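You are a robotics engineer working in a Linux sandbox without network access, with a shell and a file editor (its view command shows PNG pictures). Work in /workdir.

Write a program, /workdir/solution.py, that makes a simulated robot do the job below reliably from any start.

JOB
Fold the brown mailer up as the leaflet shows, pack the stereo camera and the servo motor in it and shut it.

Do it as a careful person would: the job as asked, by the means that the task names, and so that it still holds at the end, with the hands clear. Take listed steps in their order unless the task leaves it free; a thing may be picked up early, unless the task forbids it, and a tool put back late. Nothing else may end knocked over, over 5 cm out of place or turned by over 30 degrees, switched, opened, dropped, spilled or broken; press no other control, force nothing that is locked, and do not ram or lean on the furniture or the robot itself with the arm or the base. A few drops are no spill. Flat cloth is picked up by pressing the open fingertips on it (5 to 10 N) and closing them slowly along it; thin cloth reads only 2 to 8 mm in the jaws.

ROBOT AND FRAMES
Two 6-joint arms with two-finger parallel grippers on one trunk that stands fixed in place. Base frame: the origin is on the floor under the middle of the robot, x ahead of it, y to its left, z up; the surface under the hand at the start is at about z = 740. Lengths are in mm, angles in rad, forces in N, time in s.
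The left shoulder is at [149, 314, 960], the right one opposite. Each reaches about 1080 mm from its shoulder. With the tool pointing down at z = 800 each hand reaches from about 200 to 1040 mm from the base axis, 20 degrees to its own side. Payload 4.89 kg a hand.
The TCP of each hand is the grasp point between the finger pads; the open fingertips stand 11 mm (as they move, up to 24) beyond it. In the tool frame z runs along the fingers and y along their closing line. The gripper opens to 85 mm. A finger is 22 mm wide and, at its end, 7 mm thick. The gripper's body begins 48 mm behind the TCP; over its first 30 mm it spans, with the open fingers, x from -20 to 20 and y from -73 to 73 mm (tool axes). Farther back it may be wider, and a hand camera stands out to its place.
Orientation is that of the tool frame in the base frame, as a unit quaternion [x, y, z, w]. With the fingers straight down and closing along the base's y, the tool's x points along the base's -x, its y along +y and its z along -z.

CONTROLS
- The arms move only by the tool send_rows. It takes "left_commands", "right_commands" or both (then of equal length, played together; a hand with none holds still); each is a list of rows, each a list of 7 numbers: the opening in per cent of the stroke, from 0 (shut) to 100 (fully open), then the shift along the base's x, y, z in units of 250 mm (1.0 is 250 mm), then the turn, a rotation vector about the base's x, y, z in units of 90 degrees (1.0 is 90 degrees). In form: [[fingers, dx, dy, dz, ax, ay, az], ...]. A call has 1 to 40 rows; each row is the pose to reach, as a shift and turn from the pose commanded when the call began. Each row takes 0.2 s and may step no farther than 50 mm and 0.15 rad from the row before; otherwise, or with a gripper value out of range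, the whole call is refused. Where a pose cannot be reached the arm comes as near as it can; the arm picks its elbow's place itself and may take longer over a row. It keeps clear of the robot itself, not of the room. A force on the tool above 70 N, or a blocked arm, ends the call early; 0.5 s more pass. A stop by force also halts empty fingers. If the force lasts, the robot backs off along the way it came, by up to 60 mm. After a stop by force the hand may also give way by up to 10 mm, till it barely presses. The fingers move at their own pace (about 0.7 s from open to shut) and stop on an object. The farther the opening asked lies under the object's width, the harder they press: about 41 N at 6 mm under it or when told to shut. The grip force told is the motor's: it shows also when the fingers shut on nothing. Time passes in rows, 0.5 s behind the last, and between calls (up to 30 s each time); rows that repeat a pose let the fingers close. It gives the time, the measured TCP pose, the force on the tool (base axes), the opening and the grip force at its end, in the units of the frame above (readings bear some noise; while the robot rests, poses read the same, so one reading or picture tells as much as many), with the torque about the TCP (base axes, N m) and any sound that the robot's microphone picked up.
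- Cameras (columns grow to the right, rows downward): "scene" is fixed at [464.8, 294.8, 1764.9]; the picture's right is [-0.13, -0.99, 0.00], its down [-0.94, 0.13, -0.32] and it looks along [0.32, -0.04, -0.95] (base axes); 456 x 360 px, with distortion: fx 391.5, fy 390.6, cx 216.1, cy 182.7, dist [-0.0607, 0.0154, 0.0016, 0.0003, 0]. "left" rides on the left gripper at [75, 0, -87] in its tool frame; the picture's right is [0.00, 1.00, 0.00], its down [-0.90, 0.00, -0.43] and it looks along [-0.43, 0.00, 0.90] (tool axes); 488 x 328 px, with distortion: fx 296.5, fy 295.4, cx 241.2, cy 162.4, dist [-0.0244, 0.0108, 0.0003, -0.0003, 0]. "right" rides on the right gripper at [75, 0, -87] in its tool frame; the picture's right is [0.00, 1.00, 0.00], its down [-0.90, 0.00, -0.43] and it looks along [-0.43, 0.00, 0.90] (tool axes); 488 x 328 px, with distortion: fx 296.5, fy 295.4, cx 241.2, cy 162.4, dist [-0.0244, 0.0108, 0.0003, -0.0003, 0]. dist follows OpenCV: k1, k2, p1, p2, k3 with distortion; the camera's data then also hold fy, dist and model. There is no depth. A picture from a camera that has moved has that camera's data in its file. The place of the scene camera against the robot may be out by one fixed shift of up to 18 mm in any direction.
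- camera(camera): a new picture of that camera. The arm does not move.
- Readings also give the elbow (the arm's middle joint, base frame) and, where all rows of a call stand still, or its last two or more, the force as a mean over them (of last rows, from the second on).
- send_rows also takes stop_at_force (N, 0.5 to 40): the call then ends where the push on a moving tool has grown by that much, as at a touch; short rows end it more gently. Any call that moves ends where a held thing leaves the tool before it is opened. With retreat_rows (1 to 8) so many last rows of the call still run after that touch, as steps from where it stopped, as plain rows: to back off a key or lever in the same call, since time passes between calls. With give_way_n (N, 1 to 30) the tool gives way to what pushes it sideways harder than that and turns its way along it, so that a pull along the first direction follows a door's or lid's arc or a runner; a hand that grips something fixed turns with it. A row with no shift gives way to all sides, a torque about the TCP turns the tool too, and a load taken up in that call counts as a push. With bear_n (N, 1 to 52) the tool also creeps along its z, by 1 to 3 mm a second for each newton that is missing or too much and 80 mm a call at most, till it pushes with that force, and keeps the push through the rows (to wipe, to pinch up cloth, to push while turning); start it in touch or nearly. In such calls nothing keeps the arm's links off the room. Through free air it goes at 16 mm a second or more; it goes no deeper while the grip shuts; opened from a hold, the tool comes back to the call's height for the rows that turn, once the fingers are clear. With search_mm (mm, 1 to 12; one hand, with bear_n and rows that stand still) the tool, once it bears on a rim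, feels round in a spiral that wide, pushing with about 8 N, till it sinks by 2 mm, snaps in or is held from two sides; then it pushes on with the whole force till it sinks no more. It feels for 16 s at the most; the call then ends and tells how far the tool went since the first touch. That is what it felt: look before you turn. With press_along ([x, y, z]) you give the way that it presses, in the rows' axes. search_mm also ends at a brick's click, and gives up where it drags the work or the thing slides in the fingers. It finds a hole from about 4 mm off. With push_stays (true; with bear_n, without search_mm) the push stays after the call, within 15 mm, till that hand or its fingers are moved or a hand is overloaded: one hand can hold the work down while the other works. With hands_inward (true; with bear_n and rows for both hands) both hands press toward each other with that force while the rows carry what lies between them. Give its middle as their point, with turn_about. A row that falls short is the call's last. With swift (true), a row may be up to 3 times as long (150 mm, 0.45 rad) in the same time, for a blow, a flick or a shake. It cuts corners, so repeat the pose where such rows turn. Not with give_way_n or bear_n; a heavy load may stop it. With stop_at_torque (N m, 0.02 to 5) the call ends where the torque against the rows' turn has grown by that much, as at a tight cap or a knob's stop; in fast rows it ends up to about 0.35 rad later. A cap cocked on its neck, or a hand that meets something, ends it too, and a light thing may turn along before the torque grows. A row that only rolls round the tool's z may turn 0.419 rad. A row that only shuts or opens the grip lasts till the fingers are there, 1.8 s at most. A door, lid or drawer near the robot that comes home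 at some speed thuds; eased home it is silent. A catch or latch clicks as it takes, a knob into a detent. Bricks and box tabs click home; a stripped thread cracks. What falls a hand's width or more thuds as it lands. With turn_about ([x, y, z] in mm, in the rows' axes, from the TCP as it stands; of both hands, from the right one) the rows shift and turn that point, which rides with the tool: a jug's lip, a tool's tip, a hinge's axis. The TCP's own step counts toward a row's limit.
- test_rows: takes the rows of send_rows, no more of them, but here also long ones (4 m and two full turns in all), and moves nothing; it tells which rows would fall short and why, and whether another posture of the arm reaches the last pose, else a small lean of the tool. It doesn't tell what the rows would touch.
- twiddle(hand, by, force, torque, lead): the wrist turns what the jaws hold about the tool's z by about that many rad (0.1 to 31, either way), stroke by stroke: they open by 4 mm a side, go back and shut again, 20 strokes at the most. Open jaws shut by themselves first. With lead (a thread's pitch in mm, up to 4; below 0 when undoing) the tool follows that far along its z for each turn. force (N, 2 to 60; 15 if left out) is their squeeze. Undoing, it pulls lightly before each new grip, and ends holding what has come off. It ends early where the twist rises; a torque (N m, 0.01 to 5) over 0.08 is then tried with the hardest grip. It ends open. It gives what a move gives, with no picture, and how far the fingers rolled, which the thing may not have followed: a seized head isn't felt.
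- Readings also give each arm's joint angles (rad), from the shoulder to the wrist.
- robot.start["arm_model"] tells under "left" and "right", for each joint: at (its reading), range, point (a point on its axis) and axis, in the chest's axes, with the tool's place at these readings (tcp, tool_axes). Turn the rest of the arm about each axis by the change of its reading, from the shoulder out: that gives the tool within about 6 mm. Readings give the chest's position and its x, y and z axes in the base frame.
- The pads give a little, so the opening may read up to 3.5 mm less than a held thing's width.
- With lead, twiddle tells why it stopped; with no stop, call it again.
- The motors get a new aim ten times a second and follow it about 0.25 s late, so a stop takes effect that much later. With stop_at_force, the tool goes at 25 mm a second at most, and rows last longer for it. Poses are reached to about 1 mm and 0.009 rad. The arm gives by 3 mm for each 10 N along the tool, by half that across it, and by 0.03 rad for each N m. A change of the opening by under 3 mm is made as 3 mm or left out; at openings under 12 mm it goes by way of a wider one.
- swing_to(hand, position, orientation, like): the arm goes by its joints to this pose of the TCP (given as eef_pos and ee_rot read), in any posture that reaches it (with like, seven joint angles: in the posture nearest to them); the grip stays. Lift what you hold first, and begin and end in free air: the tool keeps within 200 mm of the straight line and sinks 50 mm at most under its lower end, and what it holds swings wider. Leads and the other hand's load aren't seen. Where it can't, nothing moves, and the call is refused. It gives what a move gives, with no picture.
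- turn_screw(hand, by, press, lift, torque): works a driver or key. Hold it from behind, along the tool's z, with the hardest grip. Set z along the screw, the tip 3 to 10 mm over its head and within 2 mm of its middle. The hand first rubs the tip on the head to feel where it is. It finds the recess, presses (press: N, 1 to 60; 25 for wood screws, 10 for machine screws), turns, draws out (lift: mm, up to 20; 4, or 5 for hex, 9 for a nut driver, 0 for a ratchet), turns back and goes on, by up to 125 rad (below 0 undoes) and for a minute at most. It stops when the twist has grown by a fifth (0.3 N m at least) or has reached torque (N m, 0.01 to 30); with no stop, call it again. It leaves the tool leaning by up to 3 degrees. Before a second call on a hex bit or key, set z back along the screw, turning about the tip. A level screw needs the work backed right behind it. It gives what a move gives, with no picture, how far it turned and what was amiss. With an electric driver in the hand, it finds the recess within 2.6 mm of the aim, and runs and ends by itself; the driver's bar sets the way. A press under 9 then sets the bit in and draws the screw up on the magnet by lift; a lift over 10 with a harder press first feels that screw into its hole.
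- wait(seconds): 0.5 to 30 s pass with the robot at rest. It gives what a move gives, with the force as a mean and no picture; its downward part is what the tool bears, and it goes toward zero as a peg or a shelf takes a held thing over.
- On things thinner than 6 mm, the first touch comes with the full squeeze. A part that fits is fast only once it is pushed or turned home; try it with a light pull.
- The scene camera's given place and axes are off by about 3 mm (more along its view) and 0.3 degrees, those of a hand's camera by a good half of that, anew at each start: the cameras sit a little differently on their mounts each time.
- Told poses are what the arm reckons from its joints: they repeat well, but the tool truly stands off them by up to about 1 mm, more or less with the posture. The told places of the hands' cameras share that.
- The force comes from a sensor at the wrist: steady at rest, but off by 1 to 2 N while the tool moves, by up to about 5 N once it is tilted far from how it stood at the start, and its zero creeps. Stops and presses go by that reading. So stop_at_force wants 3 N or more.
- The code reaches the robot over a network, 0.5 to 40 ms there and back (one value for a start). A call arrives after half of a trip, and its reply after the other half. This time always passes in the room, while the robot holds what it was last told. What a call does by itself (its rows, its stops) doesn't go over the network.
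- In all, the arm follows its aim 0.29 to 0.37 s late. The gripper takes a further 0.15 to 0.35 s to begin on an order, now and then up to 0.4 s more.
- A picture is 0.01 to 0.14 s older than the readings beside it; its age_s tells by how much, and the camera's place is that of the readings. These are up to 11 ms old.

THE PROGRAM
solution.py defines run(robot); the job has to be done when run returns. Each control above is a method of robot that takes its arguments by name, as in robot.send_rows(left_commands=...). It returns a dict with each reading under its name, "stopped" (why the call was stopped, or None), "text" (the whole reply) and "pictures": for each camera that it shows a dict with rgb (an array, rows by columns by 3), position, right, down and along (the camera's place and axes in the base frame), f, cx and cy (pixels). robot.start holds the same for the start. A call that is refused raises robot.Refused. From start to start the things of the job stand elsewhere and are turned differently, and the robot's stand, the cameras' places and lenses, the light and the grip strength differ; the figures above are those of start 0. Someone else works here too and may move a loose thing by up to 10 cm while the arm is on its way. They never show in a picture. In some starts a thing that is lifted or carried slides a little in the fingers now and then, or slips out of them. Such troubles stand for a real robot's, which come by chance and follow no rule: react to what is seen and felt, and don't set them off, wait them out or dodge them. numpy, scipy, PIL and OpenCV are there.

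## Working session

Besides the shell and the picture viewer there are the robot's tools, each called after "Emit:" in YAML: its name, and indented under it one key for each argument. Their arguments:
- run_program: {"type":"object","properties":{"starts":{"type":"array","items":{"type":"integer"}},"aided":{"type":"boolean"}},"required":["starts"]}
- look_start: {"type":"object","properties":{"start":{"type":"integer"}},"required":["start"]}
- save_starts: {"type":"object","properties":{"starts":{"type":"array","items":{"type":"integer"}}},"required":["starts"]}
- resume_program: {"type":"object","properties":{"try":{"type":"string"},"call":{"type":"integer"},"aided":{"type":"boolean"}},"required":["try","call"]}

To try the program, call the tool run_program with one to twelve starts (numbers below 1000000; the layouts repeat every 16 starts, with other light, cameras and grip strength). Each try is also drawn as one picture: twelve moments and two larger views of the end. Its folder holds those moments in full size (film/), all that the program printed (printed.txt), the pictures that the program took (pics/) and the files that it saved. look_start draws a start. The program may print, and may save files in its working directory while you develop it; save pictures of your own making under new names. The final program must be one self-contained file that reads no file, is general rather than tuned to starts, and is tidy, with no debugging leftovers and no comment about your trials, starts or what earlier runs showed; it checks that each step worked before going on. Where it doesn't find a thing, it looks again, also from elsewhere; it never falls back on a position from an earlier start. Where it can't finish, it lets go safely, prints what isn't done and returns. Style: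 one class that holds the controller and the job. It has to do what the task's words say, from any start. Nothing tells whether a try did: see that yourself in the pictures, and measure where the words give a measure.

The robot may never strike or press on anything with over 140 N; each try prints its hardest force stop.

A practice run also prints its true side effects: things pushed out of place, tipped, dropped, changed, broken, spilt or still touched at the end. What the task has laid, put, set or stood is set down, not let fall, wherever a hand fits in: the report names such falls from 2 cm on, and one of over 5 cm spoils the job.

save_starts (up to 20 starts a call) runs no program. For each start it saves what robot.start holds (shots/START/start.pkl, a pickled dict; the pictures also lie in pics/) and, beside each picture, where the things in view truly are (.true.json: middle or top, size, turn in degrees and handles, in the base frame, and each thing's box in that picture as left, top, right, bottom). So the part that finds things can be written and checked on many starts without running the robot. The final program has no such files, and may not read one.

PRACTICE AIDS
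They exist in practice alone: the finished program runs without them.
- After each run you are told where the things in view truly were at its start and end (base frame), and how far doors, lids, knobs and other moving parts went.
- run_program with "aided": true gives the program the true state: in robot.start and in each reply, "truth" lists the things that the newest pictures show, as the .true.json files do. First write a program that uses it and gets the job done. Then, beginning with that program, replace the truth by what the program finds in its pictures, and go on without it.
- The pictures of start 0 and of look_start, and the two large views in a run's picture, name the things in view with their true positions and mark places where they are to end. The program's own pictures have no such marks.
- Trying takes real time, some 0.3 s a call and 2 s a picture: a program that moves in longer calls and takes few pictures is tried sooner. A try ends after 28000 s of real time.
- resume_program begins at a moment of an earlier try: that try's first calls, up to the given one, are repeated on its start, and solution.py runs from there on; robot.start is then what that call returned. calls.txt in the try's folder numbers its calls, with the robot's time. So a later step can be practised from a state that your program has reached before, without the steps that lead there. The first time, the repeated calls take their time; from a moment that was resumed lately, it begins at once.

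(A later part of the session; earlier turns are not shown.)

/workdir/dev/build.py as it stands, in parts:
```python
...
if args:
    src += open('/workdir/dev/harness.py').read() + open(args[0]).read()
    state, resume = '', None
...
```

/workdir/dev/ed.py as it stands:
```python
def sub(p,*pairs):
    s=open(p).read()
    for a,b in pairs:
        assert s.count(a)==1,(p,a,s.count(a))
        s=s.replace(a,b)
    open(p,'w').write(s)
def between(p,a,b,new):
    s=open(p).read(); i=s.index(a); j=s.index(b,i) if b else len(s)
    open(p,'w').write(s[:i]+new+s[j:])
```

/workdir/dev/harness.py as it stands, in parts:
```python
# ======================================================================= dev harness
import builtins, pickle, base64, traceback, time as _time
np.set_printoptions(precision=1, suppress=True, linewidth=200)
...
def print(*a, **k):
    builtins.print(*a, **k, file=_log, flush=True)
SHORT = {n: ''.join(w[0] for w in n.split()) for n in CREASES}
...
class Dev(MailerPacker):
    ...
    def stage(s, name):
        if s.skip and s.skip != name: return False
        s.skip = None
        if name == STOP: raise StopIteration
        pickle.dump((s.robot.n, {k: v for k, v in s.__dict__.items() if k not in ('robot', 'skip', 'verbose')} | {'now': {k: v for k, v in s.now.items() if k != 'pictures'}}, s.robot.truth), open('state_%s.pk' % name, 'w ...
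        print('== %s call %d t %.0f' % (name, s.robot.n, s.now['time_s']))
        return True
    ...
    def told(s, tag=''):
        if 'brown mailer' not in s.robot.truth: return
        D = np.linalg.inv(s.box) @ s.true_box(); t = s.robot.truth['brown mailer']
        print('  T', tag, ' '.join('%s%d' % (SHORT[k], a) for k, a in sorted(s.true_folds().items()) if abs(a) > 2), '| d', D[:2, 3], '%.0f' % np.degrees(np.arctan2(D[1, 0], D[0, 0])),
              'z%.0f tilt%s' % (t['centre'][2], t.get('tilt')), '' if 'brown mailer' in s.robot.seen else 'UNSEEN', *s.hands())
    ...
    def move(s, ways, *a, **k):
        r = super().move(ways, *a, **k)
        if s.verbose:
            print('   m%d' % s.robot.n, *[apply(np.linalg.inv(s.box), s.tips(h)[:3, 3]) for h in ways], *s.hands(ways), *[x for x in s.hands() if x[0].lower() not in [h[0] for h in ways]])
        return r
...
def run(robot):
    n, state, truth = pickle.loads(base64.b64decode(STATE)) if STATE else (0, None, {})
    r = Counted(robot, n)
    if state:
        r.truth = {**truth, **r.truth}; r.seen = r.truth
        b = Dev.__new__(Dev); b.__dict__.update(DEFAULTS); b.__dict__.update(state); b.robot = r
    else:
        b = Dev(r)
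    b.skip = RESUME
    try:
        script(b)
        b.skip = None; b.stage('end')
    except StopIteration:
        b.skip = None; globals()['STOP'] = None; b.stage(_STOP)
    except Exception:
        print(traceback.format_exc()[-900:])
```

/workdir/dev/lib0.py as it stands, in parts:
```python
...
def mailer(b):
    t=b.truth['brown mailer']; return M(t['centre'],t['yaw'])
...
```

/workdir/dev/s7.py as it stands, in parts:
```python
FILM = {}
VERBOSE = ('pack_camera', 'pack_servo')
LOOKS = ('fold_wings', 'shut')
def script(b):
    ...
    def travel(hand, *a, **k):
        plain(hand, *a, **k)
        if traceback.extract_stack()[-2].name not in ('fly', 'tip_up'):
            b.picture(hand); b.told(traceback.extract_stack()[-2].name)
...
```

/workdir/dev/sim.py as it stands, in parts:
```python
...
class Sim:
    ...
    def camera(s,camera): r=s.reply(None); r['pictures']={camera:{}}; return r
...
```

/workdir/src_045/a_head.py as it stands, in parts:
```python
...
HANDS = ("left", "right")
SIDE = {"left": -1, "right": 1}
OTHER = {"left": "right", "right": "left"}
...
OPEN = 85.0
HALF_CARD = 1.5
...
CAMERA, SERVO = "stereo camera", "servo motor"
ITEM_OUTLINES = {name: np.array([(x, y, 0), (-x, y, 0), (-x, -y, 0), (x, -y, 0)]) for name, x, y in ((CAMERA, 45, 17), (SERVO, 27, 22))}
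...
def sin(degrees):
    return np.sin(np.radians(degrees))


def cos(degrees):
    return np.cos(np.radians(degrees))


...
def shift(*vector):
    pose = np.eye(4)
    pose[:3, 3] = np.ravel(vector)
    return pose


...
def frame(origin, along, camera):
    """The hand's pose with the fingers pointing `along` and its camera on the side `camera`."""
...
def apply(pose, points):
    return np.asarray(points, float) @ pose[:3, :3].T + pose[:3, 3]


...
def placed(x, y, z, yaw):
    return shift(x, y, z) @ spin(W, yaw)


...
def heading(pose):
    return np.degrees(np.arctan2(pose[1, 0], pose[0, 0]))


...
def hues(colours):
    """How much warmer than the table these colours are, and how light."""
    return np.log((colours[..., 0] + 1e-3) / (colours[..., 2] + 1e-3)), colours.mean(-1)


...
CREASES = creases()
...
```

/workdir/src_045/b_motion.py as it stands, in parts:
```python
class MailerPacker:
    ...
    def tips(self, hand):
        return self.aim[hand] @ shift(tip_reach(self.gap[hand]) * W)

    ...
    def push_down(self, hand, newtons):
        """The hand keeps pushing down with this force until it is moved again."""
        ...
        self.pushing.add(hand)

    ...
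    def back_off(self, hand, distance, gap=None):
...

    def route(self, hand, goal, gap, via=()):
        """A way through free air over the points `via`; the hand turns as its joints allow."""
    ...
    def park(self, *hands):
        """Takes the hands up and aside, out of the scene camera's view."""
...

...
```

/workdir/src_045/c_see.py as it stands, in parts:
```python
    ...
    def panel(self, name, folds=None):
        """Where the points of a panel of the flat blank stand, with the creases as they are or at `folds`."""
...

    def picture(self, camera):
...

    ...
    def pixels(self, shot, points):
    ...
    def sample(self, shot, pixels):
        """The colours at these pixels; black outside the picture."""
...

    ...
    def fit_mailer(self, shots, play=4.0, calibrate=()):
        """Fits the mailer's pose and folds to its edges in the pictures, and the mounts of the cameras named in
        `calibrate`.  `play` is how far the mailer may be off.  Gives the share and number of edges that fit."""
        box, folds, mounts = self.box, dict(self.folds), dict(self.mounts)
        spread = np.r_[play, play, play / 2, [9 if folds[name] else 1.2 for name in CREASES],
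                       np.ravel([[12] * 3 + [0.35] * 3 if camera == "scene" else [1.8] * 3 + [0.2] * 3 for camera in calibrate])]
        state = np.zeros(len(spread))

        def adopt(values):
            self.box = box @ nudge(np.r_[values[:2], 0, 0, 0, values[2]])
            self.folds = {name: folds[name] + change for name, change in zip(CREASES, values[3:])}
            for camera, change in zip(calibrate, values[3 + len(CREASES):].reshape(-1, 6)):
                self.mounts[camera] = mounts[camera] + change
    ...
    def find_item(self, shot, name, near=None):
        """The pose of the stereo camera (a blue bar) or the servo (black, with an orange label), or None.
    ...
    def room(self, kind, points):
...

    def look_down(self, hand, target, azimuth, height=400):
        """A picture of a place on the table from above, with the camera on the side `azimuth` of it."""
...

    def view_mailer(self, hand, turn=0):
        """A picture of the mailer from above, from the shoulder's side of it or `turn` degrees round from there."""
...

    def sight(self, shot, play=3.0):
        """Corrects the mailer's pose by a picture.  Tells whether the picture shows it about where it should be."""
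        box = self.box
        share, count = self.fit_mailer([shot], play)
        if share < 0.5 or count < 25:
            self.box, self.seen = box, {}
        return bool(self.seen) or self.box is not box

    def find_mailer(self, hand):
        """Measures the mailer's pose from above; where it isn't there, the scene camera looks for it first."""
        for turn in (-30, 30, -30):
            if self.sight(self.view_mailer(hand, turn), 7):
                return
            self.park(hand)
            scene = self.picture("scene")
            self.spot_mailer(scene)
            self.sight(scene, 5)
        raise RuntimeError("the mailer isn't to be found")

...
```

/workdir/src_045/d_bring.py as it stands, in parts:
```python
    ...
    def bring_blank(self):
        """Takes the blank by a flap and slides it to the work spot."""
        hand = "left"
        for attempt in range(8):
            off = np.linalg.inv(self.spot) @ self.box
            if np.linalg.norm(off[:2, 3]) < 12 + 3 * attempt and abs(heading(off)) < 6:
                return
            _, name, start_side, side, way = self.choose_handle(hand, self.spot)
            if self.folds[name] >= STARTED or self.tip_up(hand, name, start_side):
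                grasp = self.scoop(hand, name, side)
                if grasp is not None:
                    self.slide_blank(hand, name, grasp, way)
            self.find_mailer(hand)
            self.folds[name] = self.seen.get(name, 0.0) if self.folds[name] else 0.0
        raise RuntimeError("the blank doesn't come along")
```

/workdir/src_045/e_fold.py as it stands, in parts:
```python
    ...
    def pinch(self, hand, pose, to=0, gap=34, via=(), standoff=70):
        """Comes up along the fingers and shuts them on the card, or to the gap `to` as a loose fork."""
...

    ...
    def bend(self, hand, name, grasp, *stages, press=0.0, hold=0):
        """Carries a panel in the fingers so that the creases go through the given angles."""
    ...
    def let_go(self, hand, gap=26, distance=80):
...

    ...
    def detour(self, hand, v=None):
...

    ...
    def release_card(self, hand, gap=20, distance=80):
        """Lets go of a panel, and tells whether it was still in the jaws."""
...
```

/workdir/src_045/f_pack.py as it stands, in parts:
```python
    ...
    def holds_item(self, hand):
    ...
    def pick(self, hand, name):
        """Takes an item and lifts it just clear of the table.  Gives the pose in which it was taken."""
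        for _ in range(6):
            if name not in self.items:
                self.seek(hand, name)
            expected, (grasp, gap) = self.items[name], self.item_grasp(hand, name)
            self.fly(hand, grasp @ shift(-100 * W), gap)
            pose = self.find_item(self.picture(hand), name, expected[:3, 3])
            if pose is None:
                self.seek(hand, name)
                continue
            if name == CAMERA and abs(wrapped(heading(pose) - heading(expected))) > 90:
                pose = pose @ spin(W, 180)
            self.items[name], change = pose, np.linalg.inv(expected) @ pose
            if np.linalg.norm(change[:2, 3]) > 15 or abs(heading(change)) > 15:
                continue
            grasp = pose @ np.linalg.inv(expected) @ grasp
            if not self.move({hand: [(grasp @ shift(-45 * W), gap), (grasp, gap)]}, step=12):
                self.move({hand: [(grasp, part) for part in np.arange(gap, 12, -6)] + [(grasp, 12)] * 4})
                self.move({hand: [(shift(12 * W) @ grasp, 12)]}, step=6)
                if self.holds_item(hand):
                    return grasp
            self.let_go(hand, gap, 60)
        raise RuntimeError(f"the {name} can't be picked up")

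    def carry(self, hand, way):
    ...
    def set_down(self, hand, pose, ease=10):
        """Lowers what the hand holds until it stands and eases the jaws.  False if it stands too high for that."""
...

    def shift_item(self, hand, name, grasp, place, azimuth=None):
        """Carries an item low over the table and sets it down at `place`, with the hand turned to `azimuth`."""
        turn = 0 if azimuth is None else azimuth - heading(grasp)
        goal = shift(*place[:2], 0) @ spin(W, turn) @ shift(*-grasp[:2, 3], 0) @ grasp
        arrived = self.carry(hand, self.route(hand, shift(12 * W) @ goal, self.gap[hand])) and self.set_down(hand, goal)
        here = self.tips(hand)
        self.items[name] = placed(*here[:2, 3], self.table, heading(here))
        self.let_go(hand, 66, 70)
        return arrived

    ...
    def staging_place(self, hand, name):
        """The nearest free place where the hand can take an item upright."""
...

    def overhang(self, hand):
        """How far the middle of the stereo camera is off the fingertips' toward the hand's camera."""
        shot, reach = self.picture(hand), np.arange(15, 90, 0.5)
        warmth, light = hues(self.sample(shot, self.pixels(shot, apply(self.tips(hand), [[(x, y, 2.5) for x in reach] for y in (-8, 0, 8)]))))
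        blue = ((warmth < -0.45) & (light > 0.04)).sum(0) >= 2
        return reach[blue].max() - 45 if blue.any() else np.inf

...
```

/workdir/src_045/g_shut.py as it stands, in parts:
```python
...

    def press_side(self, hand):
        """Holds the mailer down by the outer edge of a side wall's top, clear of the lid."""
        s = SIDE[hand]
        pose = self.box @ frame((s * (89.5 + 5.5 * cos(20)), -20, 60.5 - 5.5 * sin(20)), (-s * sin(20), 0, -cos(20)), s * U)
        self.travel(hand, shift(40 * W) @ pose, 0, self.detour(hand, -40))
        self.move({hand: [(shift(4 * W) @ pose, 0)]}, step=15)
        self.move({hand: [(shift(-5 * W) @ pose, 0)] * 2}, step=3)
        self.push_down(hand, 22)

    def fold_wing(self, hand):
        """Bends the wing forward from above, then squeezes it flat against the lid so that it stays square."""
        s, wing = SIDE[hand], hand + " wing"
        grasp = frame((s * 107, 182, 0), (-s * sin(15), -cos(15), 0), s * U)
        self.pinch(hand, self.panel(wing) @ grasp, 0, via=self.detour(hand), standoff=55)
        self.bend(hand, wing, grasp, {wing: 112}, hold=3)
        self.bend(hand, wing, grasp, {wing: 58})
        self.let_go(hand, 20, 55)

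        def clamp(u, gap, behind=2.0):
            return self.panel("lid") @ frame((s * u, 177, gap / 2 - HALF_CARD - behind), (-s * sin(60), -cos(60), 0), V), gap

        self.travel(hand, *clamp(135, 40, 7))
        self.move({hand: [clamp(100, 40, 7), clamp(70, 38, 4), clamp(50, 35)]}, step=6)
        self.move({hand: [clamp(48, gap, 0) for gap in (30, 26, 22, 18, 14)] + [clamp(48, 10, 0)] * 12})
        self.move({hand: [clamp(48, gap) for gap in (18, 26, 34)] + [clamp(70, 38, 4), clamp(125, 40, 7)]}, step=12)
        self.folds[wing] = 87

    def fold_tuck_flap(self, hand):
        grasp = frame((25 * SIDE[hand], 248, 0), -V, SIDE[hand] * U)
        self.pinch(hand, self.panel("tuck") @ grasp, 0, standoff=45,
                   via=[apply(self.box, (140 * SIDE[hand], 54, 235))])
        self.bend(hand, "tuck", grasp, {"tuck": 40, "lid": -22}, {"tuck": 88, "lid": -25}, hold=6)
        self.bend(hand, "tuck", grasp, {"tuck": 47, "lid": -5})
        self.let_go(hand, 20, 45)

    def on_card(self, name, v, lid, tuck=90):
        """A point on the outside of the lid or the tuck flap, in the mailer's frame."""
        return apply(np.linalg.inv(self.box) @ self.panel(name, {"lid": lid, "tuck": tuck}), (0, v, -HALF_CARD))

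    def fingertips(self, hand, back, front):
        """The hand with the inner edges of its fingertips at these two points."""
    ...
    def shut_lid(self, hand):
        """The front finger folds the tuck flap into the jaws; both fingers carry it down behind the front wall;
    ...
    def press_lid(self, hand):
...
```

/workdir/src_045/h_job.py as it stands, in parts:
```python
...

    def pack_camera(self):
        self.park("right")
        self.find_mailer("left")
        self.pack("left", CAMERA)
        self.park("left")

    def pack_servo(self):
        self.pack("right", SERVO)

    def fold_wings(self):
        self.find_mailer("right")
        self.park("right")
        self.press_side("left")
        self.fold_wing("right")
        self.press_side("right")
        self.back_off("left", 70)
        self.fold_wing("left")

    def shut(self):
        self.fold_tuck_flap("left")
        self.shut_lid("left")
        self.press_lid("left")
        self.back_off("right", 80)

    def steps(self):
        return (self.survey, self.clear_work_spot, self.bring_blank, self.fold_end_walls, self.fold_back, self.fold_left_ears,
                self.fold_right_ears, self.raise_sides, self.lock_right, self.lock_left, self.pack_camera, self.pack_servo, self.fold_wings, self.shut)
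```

View /workdir/pics/m.png

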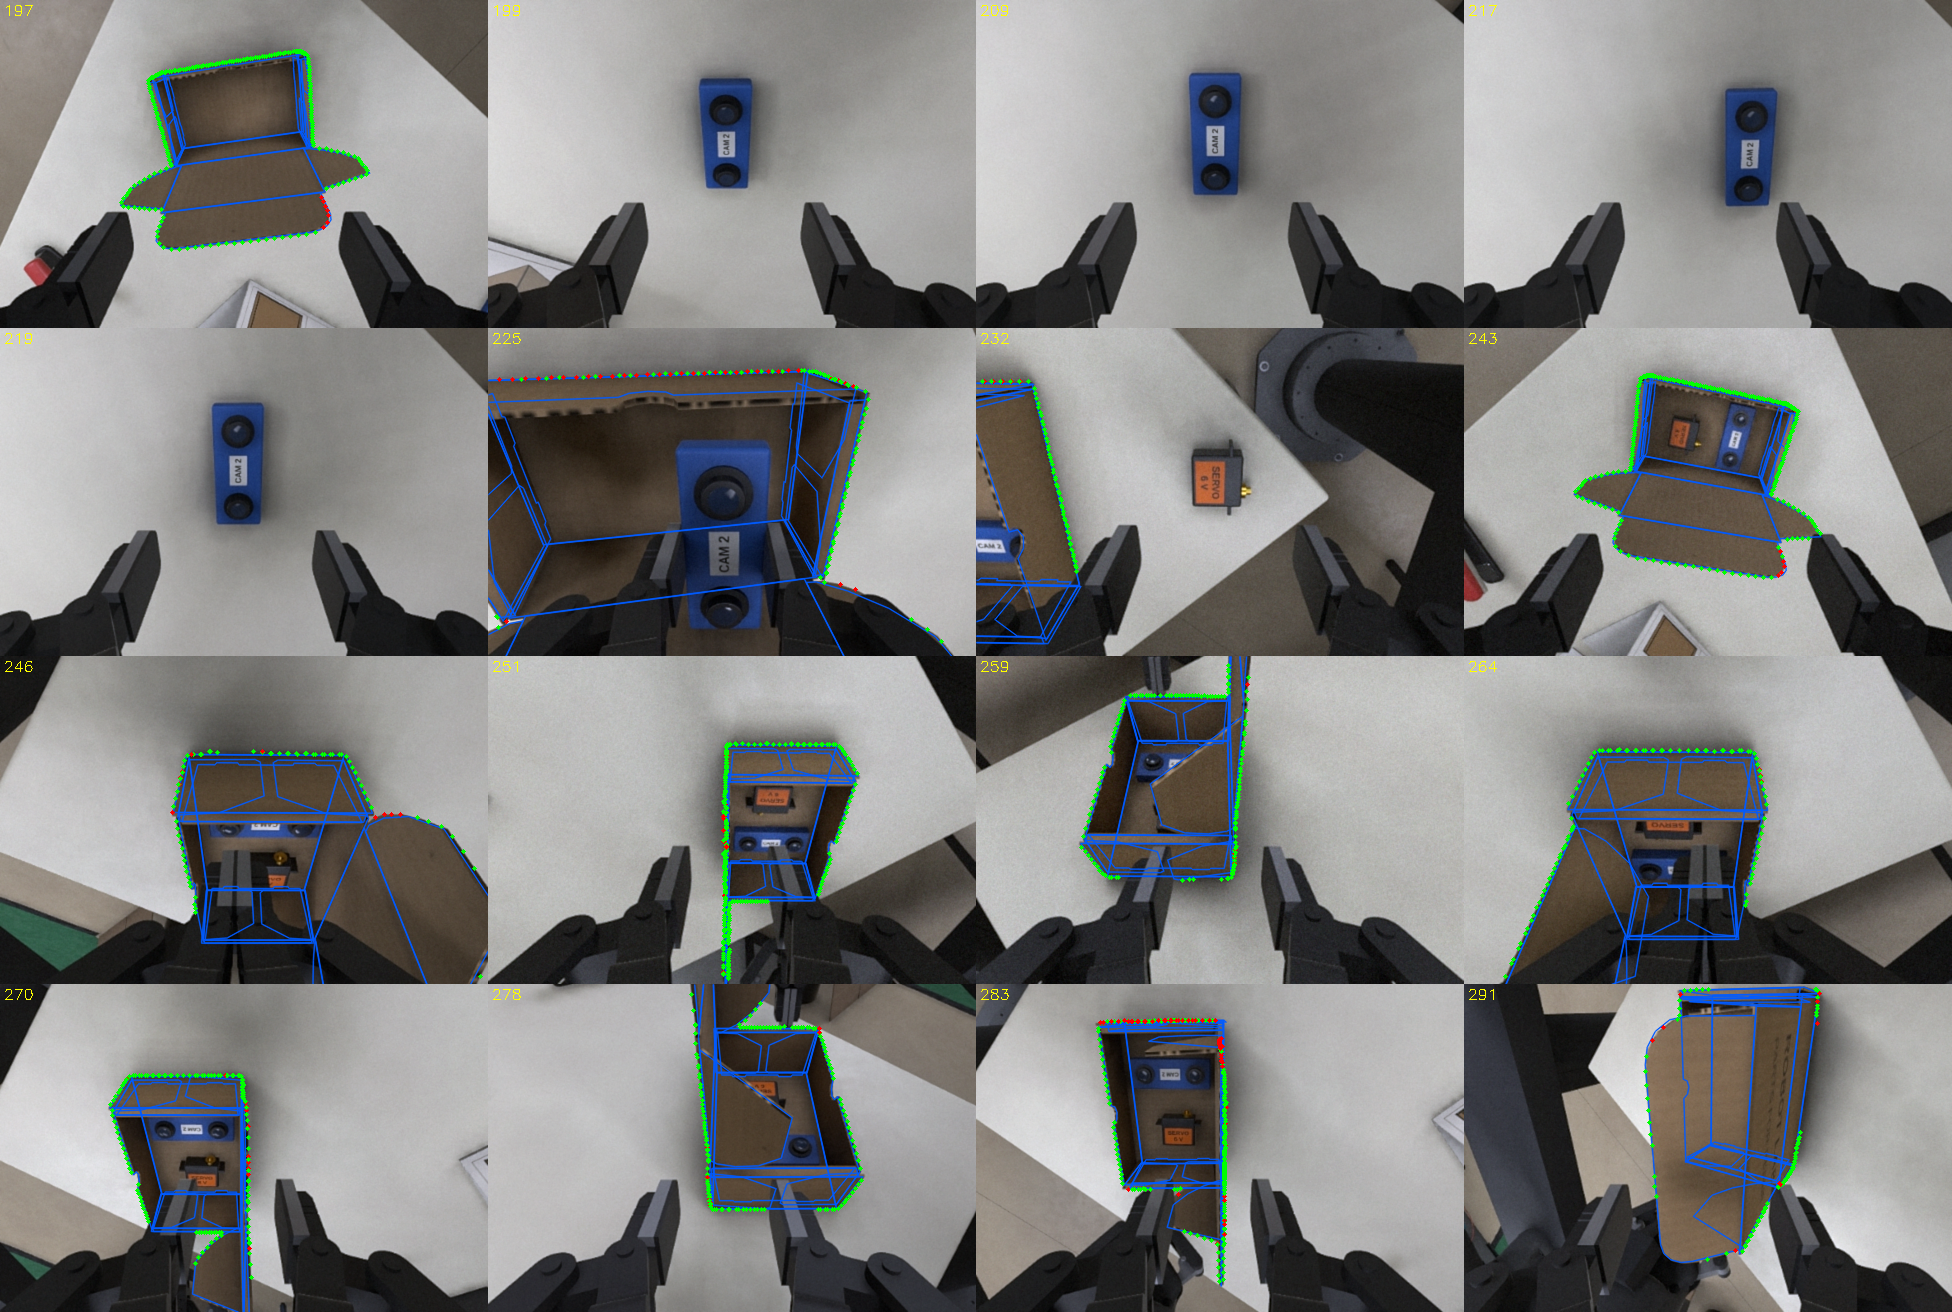

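```bash
cd /workdir; python3 - <<'EOF'
exec(open('dev/ed.py').read())
sub('src/c_see.py',
("[9 if folds[name] else 1.2 for name in CREASES]","[1.3 if folds[name] in (0, 90) else 9 for name in CREASES]"),
("""            if self.sight(self.view_mailer(hand, turn), 7):
                return
""","""            shot = self.view_mailer(hand, turn)
            if self.sight(shot, 7):
                return shot
"""),
("""        box = self.box
        share, count = self.fit_mailer([shot], play)
        if share < 0.5 or count < 25:
            self.box, self.seen = box, {}
        return bool(self.seen) or self.box is not box
""","""        box = self.box
        share, count = self.fit_mailer([shot], play)
        if share < 0.5 or count < 22:
            self.box, self.seen = box, {}
        return bool(self.seen)
"""))
sub('src/f_pack.py',
("""            if not self.move({hand: [(grasp @ shift(-45 * W), gap), (grasp, gap)]}, step=12):
""","""            self.move({hand: [(grasp @ shift(-65 * W), gap)]})
            if not self.move({hand: [(grasp, gap)]}, step=5, stop_at_force=14):
"""))
between('src/f_pack.py',"    def overhang(",None,'''    def overhang(self, hand, shot):
        """How far the middle of the stereo camera is off the fingertips' toward the hand's camera."""
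        reach = np.arange(15, 90, 0.5)
        warmth, light = hues(self.sample(shot, self.pixels(shot, apply(self.tips(hand), [[(x, y, 2.5) for x in reach] for y in (-8, 0, 8)]))))
        blue = ((warmth < -0.45) & (light > 0.04)).sum(0) >= 2
        return reach[blue].max() - 45 if blue.any() else np.inf

    def berth(self, name):
        """The item's place in the mailer: the stereo camera lies across its left half, the servo where there is room."""
        if name == CAMERA:
            return -34, 4
        taken = apply(np.linalg.inv(self.box) @ self.items[CAMERA], [(x, 0, 0) for x in range(-35, 36, 10)])[:, :2]
        return max(((u, v) for u in (34, -34) for v in (4, 22, -14)), key=lambda place: min(52, np.linalg.norm(taken - place, axis=1).min()))

    def lay_in(self, hand, name):
        """Carries an item round the lid, over the wall and down into the mailer.  The hand leans inward there,
        which lets the item lie farther out than the fingers' backs would allow."""
        s, (u, v) = SIDE[hand], self.berth(name)

        def over(u, v, w, lean=0):
            return self.box @ frame((u, v, w), (np.sign(u) * sin(lean), sin(6), -1), -V), self.gap[hand]

        here = apply(np.linalg.inv(self.box), self.tips(hand)[:3, 3])
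        behind = [(s * 215, corner, 14) for corner in (170, 3) if corner < here[1]]
        entry = (s * 160, 3) if behind or here[1] > -110 else (s * 30, -135)
        if not self.carry(hand, self.route(hand, *over(*entry, 16), apply(self.box, behind) if behind else ())):
            return False
        if not self.carry(hand, [over(*entry, 72), over(0.8 * u, 3, 72, 10)]):
            return False
        shot = self.picture(hand)
        slid = self.overhang(hand, shot) if name == CAMERA else 0
        if (abs(slid) < 16 and self.sight(shot, 3) and self.carry(hand, [over(u, v + slid, 72, 10)])
                and self.set_down(hand, over(u, v + slid, 5, 10)[0], 7)):
            self.back_off(hand, 85)
            return True
        if self.holds_item(hand) and self.carry(hand, [over(0.8 * u, 3, 75), over(*entry, 75), over(*entry, 16)]):
            self.set_down(hand, over(*entry, 3)[0])
        return False

    def lies_inside(self, name, shot):
        pose = self.find_item(shot, name, self.box[:3, 3])
        if pose is None or np.abs(apply(np.linalg.inv(self.box) @ pose, ITEM_OUTLINES[name])[:, :2] / (84, 57)).max() > 1:
            return False
        self.items[name] = pose
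        return True

    def pack(self, hand, name):
        """An item that had to be taken with a leaning hand is first set down nearer and taken again upright."""
        self.park(OTHER[hand])
        for _ in range(6):
            if self.lies_inside(name, self.find_mailer(hand)):
                return
            grasp = self.pick(hand, name)
            for _ in range(4):
                if grasp[2, 2] > -cos(5):
                    self.shift_item(hand, name, grasp, self.staging_place(hand, name))
                    grasp = self.pick(hand, name)
            laid = self.lay_in(hand, name)
            self.items[name] = placed(*self.tips(hand)[:2, 3], self.table, heading(self.tips(hand)))
            if not laid:
                self.let_go(hand, 46, 70)
        raise RuntimeError(f"the {name} won't go in")

''')
between('src/g_shut.py',"    def press_side(","    def on_card(",'''    def press_side(self, hand):
        """Holds the mailer down by the outer edge of a side wall's top, clear of the lid."""
        s = SIDE[hand]
        pose = frame((s * (89.5 + 5.5 * cos(20)), -20, 60.5 - 5.5 * sin(20)), (-s * sin(20), 0, -cos(20)), s * U)
        for _ in range(3):
            self.travel(hand, shift(40 * W) @ self.box @ pose, 0, self.detour(hand, -40))
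            if self.sight(self.picture(hand), 2) or self.pushing:
                break
            self.find_mailer(hand)
        self.move({hand: [(shift(4 * W) @ self.box @ pose, 0)]}, step=15)
        self.move({hand: [(shift(-5 * W) @ self.box @ pose, 0)] * 2}, step=3)
        self.push_down(hand, 22)

    def fold_wing(self, hand):
        """Bends the wing forward from above, then squeezes it flat against the lid so that it stays square."""
        s, wing = SIDE[hand], hand + " wing"
        grasp = frame((s * 107, 182, 0), (-s * sin(15), -cos(15), 0), s * U)
        for self.folds[wing] in (self.folds[wing], 30, 55):
            self.pinch(hand, self.panel(wing) @ grasp, 0, via=self.detour(hand), standoff=55)
            self.bend(hand, wing, grasp, {wing: 112}, hold=3)
            self.bend(hand, wing, grasp, {wing: 58})
            if self.release_card(hand, 20, 55):
                break
        else:
            raise RuntimeError(f"the {wing} won't fold")

        def clamp(u, gap, behind=2.0):
            return self.panel("lid") @ frame((s * u, 177, gap / 2 - HALF_CARD - behind), (-s * sin(60), -cos(60), 0), V), gap

        self.travel(hand, *clamp(135, 40, 7))
        for _ in range(3):
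            self.move({hand: [clamp(100, 40, 7), clamp(70, 38, 4), clamp(50, 35)]}, step=6)
            self.move({hand: [clamp(48, gap, 0) for gap in (30, 26, 22, 18, 14)] + [clamp(48, 10, 0)] * 12})
            self.move({hand: [clamp(48, gap) for gap in (18, 26, 34)] + [clamp(70, 38, 4), clamp(135, 40, 7)]}, step=12)
            self.folds[wing] = 84
            self.sight(self.picture(hand), 2)
            if self.seen.get(wing, 90) > 80:
                self.folds[wing] = 93
                return
        raise RuntimeError(f"the {wing} doesn't stay folded")

    def fold_tuck_flap(self, hand):
        grasp = frame((25 * SIDE[hand], 248, 0), -V, SIDE[hand] * U)
        for self.folds["tuck"] in (self.folds["tuck"], 20, 40):
            self.pinch(hand, self.panel("tuck") @ grasp, 0, standoff=45, via=[apply(self.box, (140 * SIDE[hand], 54, 235))])
            self.bend(hand, "tuck", grasp, {"tuck": 40, "lid": -22}, {"tuck": 88, "lid": -25}, hold=6)
            self.bend(hand, "tuck", grasp, {"tuck": 47, "lid": -5})
            if self.release_card(hand, 20, 45):
                return
        raise RuntimeError("the tuck flap won't fold")

''')
between('src/h_job.py',"    def pack_camera(",None,'''    def pack_camera(self):
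        self.pack("left", CAMERA)

    def pack_servo(self):
        self.pack("right", SERVO)

    def fold_wings(self):
        self.park("right")
        self.press_side("left")
        self.fold_wing("right")
        self.press_side("right")
        self.back_off("left", 70)
        self.fold_wing("left")

    def shut(self):
        self.fold_tuck_flap("left")
        self.shut_lid("left")
        self.press_lid("left")
        self.back_off("right", 80)
        self.park("right")
        self.folds["lid"] = 87
        shot = self.look_down("left", apply(self.box, 15 * V), heading(self.box) + 125, 260)
        if not self.sight(shot, 2) or self.seen.get("lid", 90) < 80:
            raise RuntimeError("the lid doesn't stay shut")

    def steps(self):
        return (self.survey, self.clear_work_spot, self.bring_blank, self.fold_end_walls, self.fold_back, self.fold_left_ears,
                self.fold_right_ears, self.raise_sides, self.lock_right, self.lock_left, self.pack_camera, self.pack_servo, self.fold_wings, self.shut)

    def stand_back(self):
        """Sets down what a hand may still carry, lets go and takes both hands away."""
        for hand in HANDS:
            if self.now[hand + "_finger_gap"] > 14 and self.holds_item(hand):
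                self.move({hand: [(shift((self.table - self.tips(hand)[2, 3]) * W) @ self.tips(hand), self.gap[hand])]}, step=5, stop_at_force=5)
            if self.tips(hand)[2, 3] < self.table + 230:
                self.let_go(hand, min(OPEN, self.now[hand + "_finger_gap"] + 16), 70)
        self.park(*HANDS)

    def work(self):
        steps = self.steps()
        for done, step in enumerate(steps):
            try:
                step()
            except (RuntimeError, self.robot.Refused) as trouble:
                print(f"Stopped, because {trouble}.  Not done:", ", ".join(rest.__name__.replace("_", " ") for rest in steps[done:]))
                break
        else:
            print("The mailer is folded, packed and shut.")
        self.stand_back()


def run(robot):
    MailerPacker(robot).work()
''')
sub('src/d_bring.py',("""            self.folds[name] = self.seen.get(name, 0.0) if self.folds[name] else 0.0
""","""            self.folds[name] = self.seen.get(name, 0.0) if self.folds[name] else 0.0
"""))
s=open('dev/s7.py').read().replace("VERBOSE = ('pack_camera', 'pack_servo')","VERBOSE = ()").replace("LOOKS = ('fold_wings', 'shut')","LOOKS = ()")
open('dev/s7.py','w').write(s)
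sub('dev/harness.py',("""        print(traceback.format_exc()[-900:])""","""        tb = traceback.extract_tb(sys.exc_info()[2]); print('FAILED', repr(sys.exc_info()[1]), 'call', r.n, '/'.join('%s:%d' % (f.name, f.lineno) for f in tb[2:]))
        r.camera(camera='left'); r.camera(camera='right'); b.told('fail')"""),("import builtins,","import sys, builtins,"))
open('dev/sum.py','w').write('''"""sum.py runNo [regex]: the notable lines of a batch's logs"""
import sys,glob,re
for d in sorted(glob.glob('/workdir/runs/%s_start*'%sys.argv[1])):
    out=[]
    for l in open(d+'/log.txt'):
        l=re.sub(' +',' ',l.rstrip()).replace('; the commanded pose is now the measured one','').replace('the held thing left the tool','LEFT').replace(' hand)',')').replace('stopped in ','').replace(' hand out of reach, approached as far as the arm can',' SHORT')
        if l.startswith('=='): stage=l.split()[1]; last=l; continue
        if 'changed by as much' in l or 'heard: click, click' in l: continue
        m=re.match(r' fit\\d+ \\S+ \\w ([\\d.]+)/(\\d+) moved \\[(.*?)\\] ?(err \\[(.*?)\\])?',l)
        if m:
            mv=[abs(float(x)) for x in m[3].split()]; er=[abs(float(x)) for x in (m[5] or '0 0 0').split()]
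            if ' s ' in l[:24] or float(m[1])>0.56 and int(m[2])>30 and (max(mv[:2])<4.5 or stage in('survey','bring_blank')) and max(er[:2])<2.6 and er[2]<1.3: continue
        if re.match(r' item\\d+',l):
            m=re.search(r'\\[(.*?)\\]',l)
            if stage=='survey' or m and 'None' not in l and max(abs(float(x)) for x in m[1].split()[:2])<3 or 'None' in l and 'pack' in stage: continue
        out.append('   %s%s'%(stage[:9],l[:int(sys.argv[2]) if len(sys.argv)>2 else 150]))
    print(d.split('/')[-1],last); print('\\n'.join(out[:6]+['   ...']+out[-14:] if len(out)>21 else out))
''')
EOF
sed -i 's/^    def shift_item(self, hand, name, grasp, place, azimuth=None):/&/' src/f_pack.py; dev/build.py dev/s7.py
```

```text
(no output)
```

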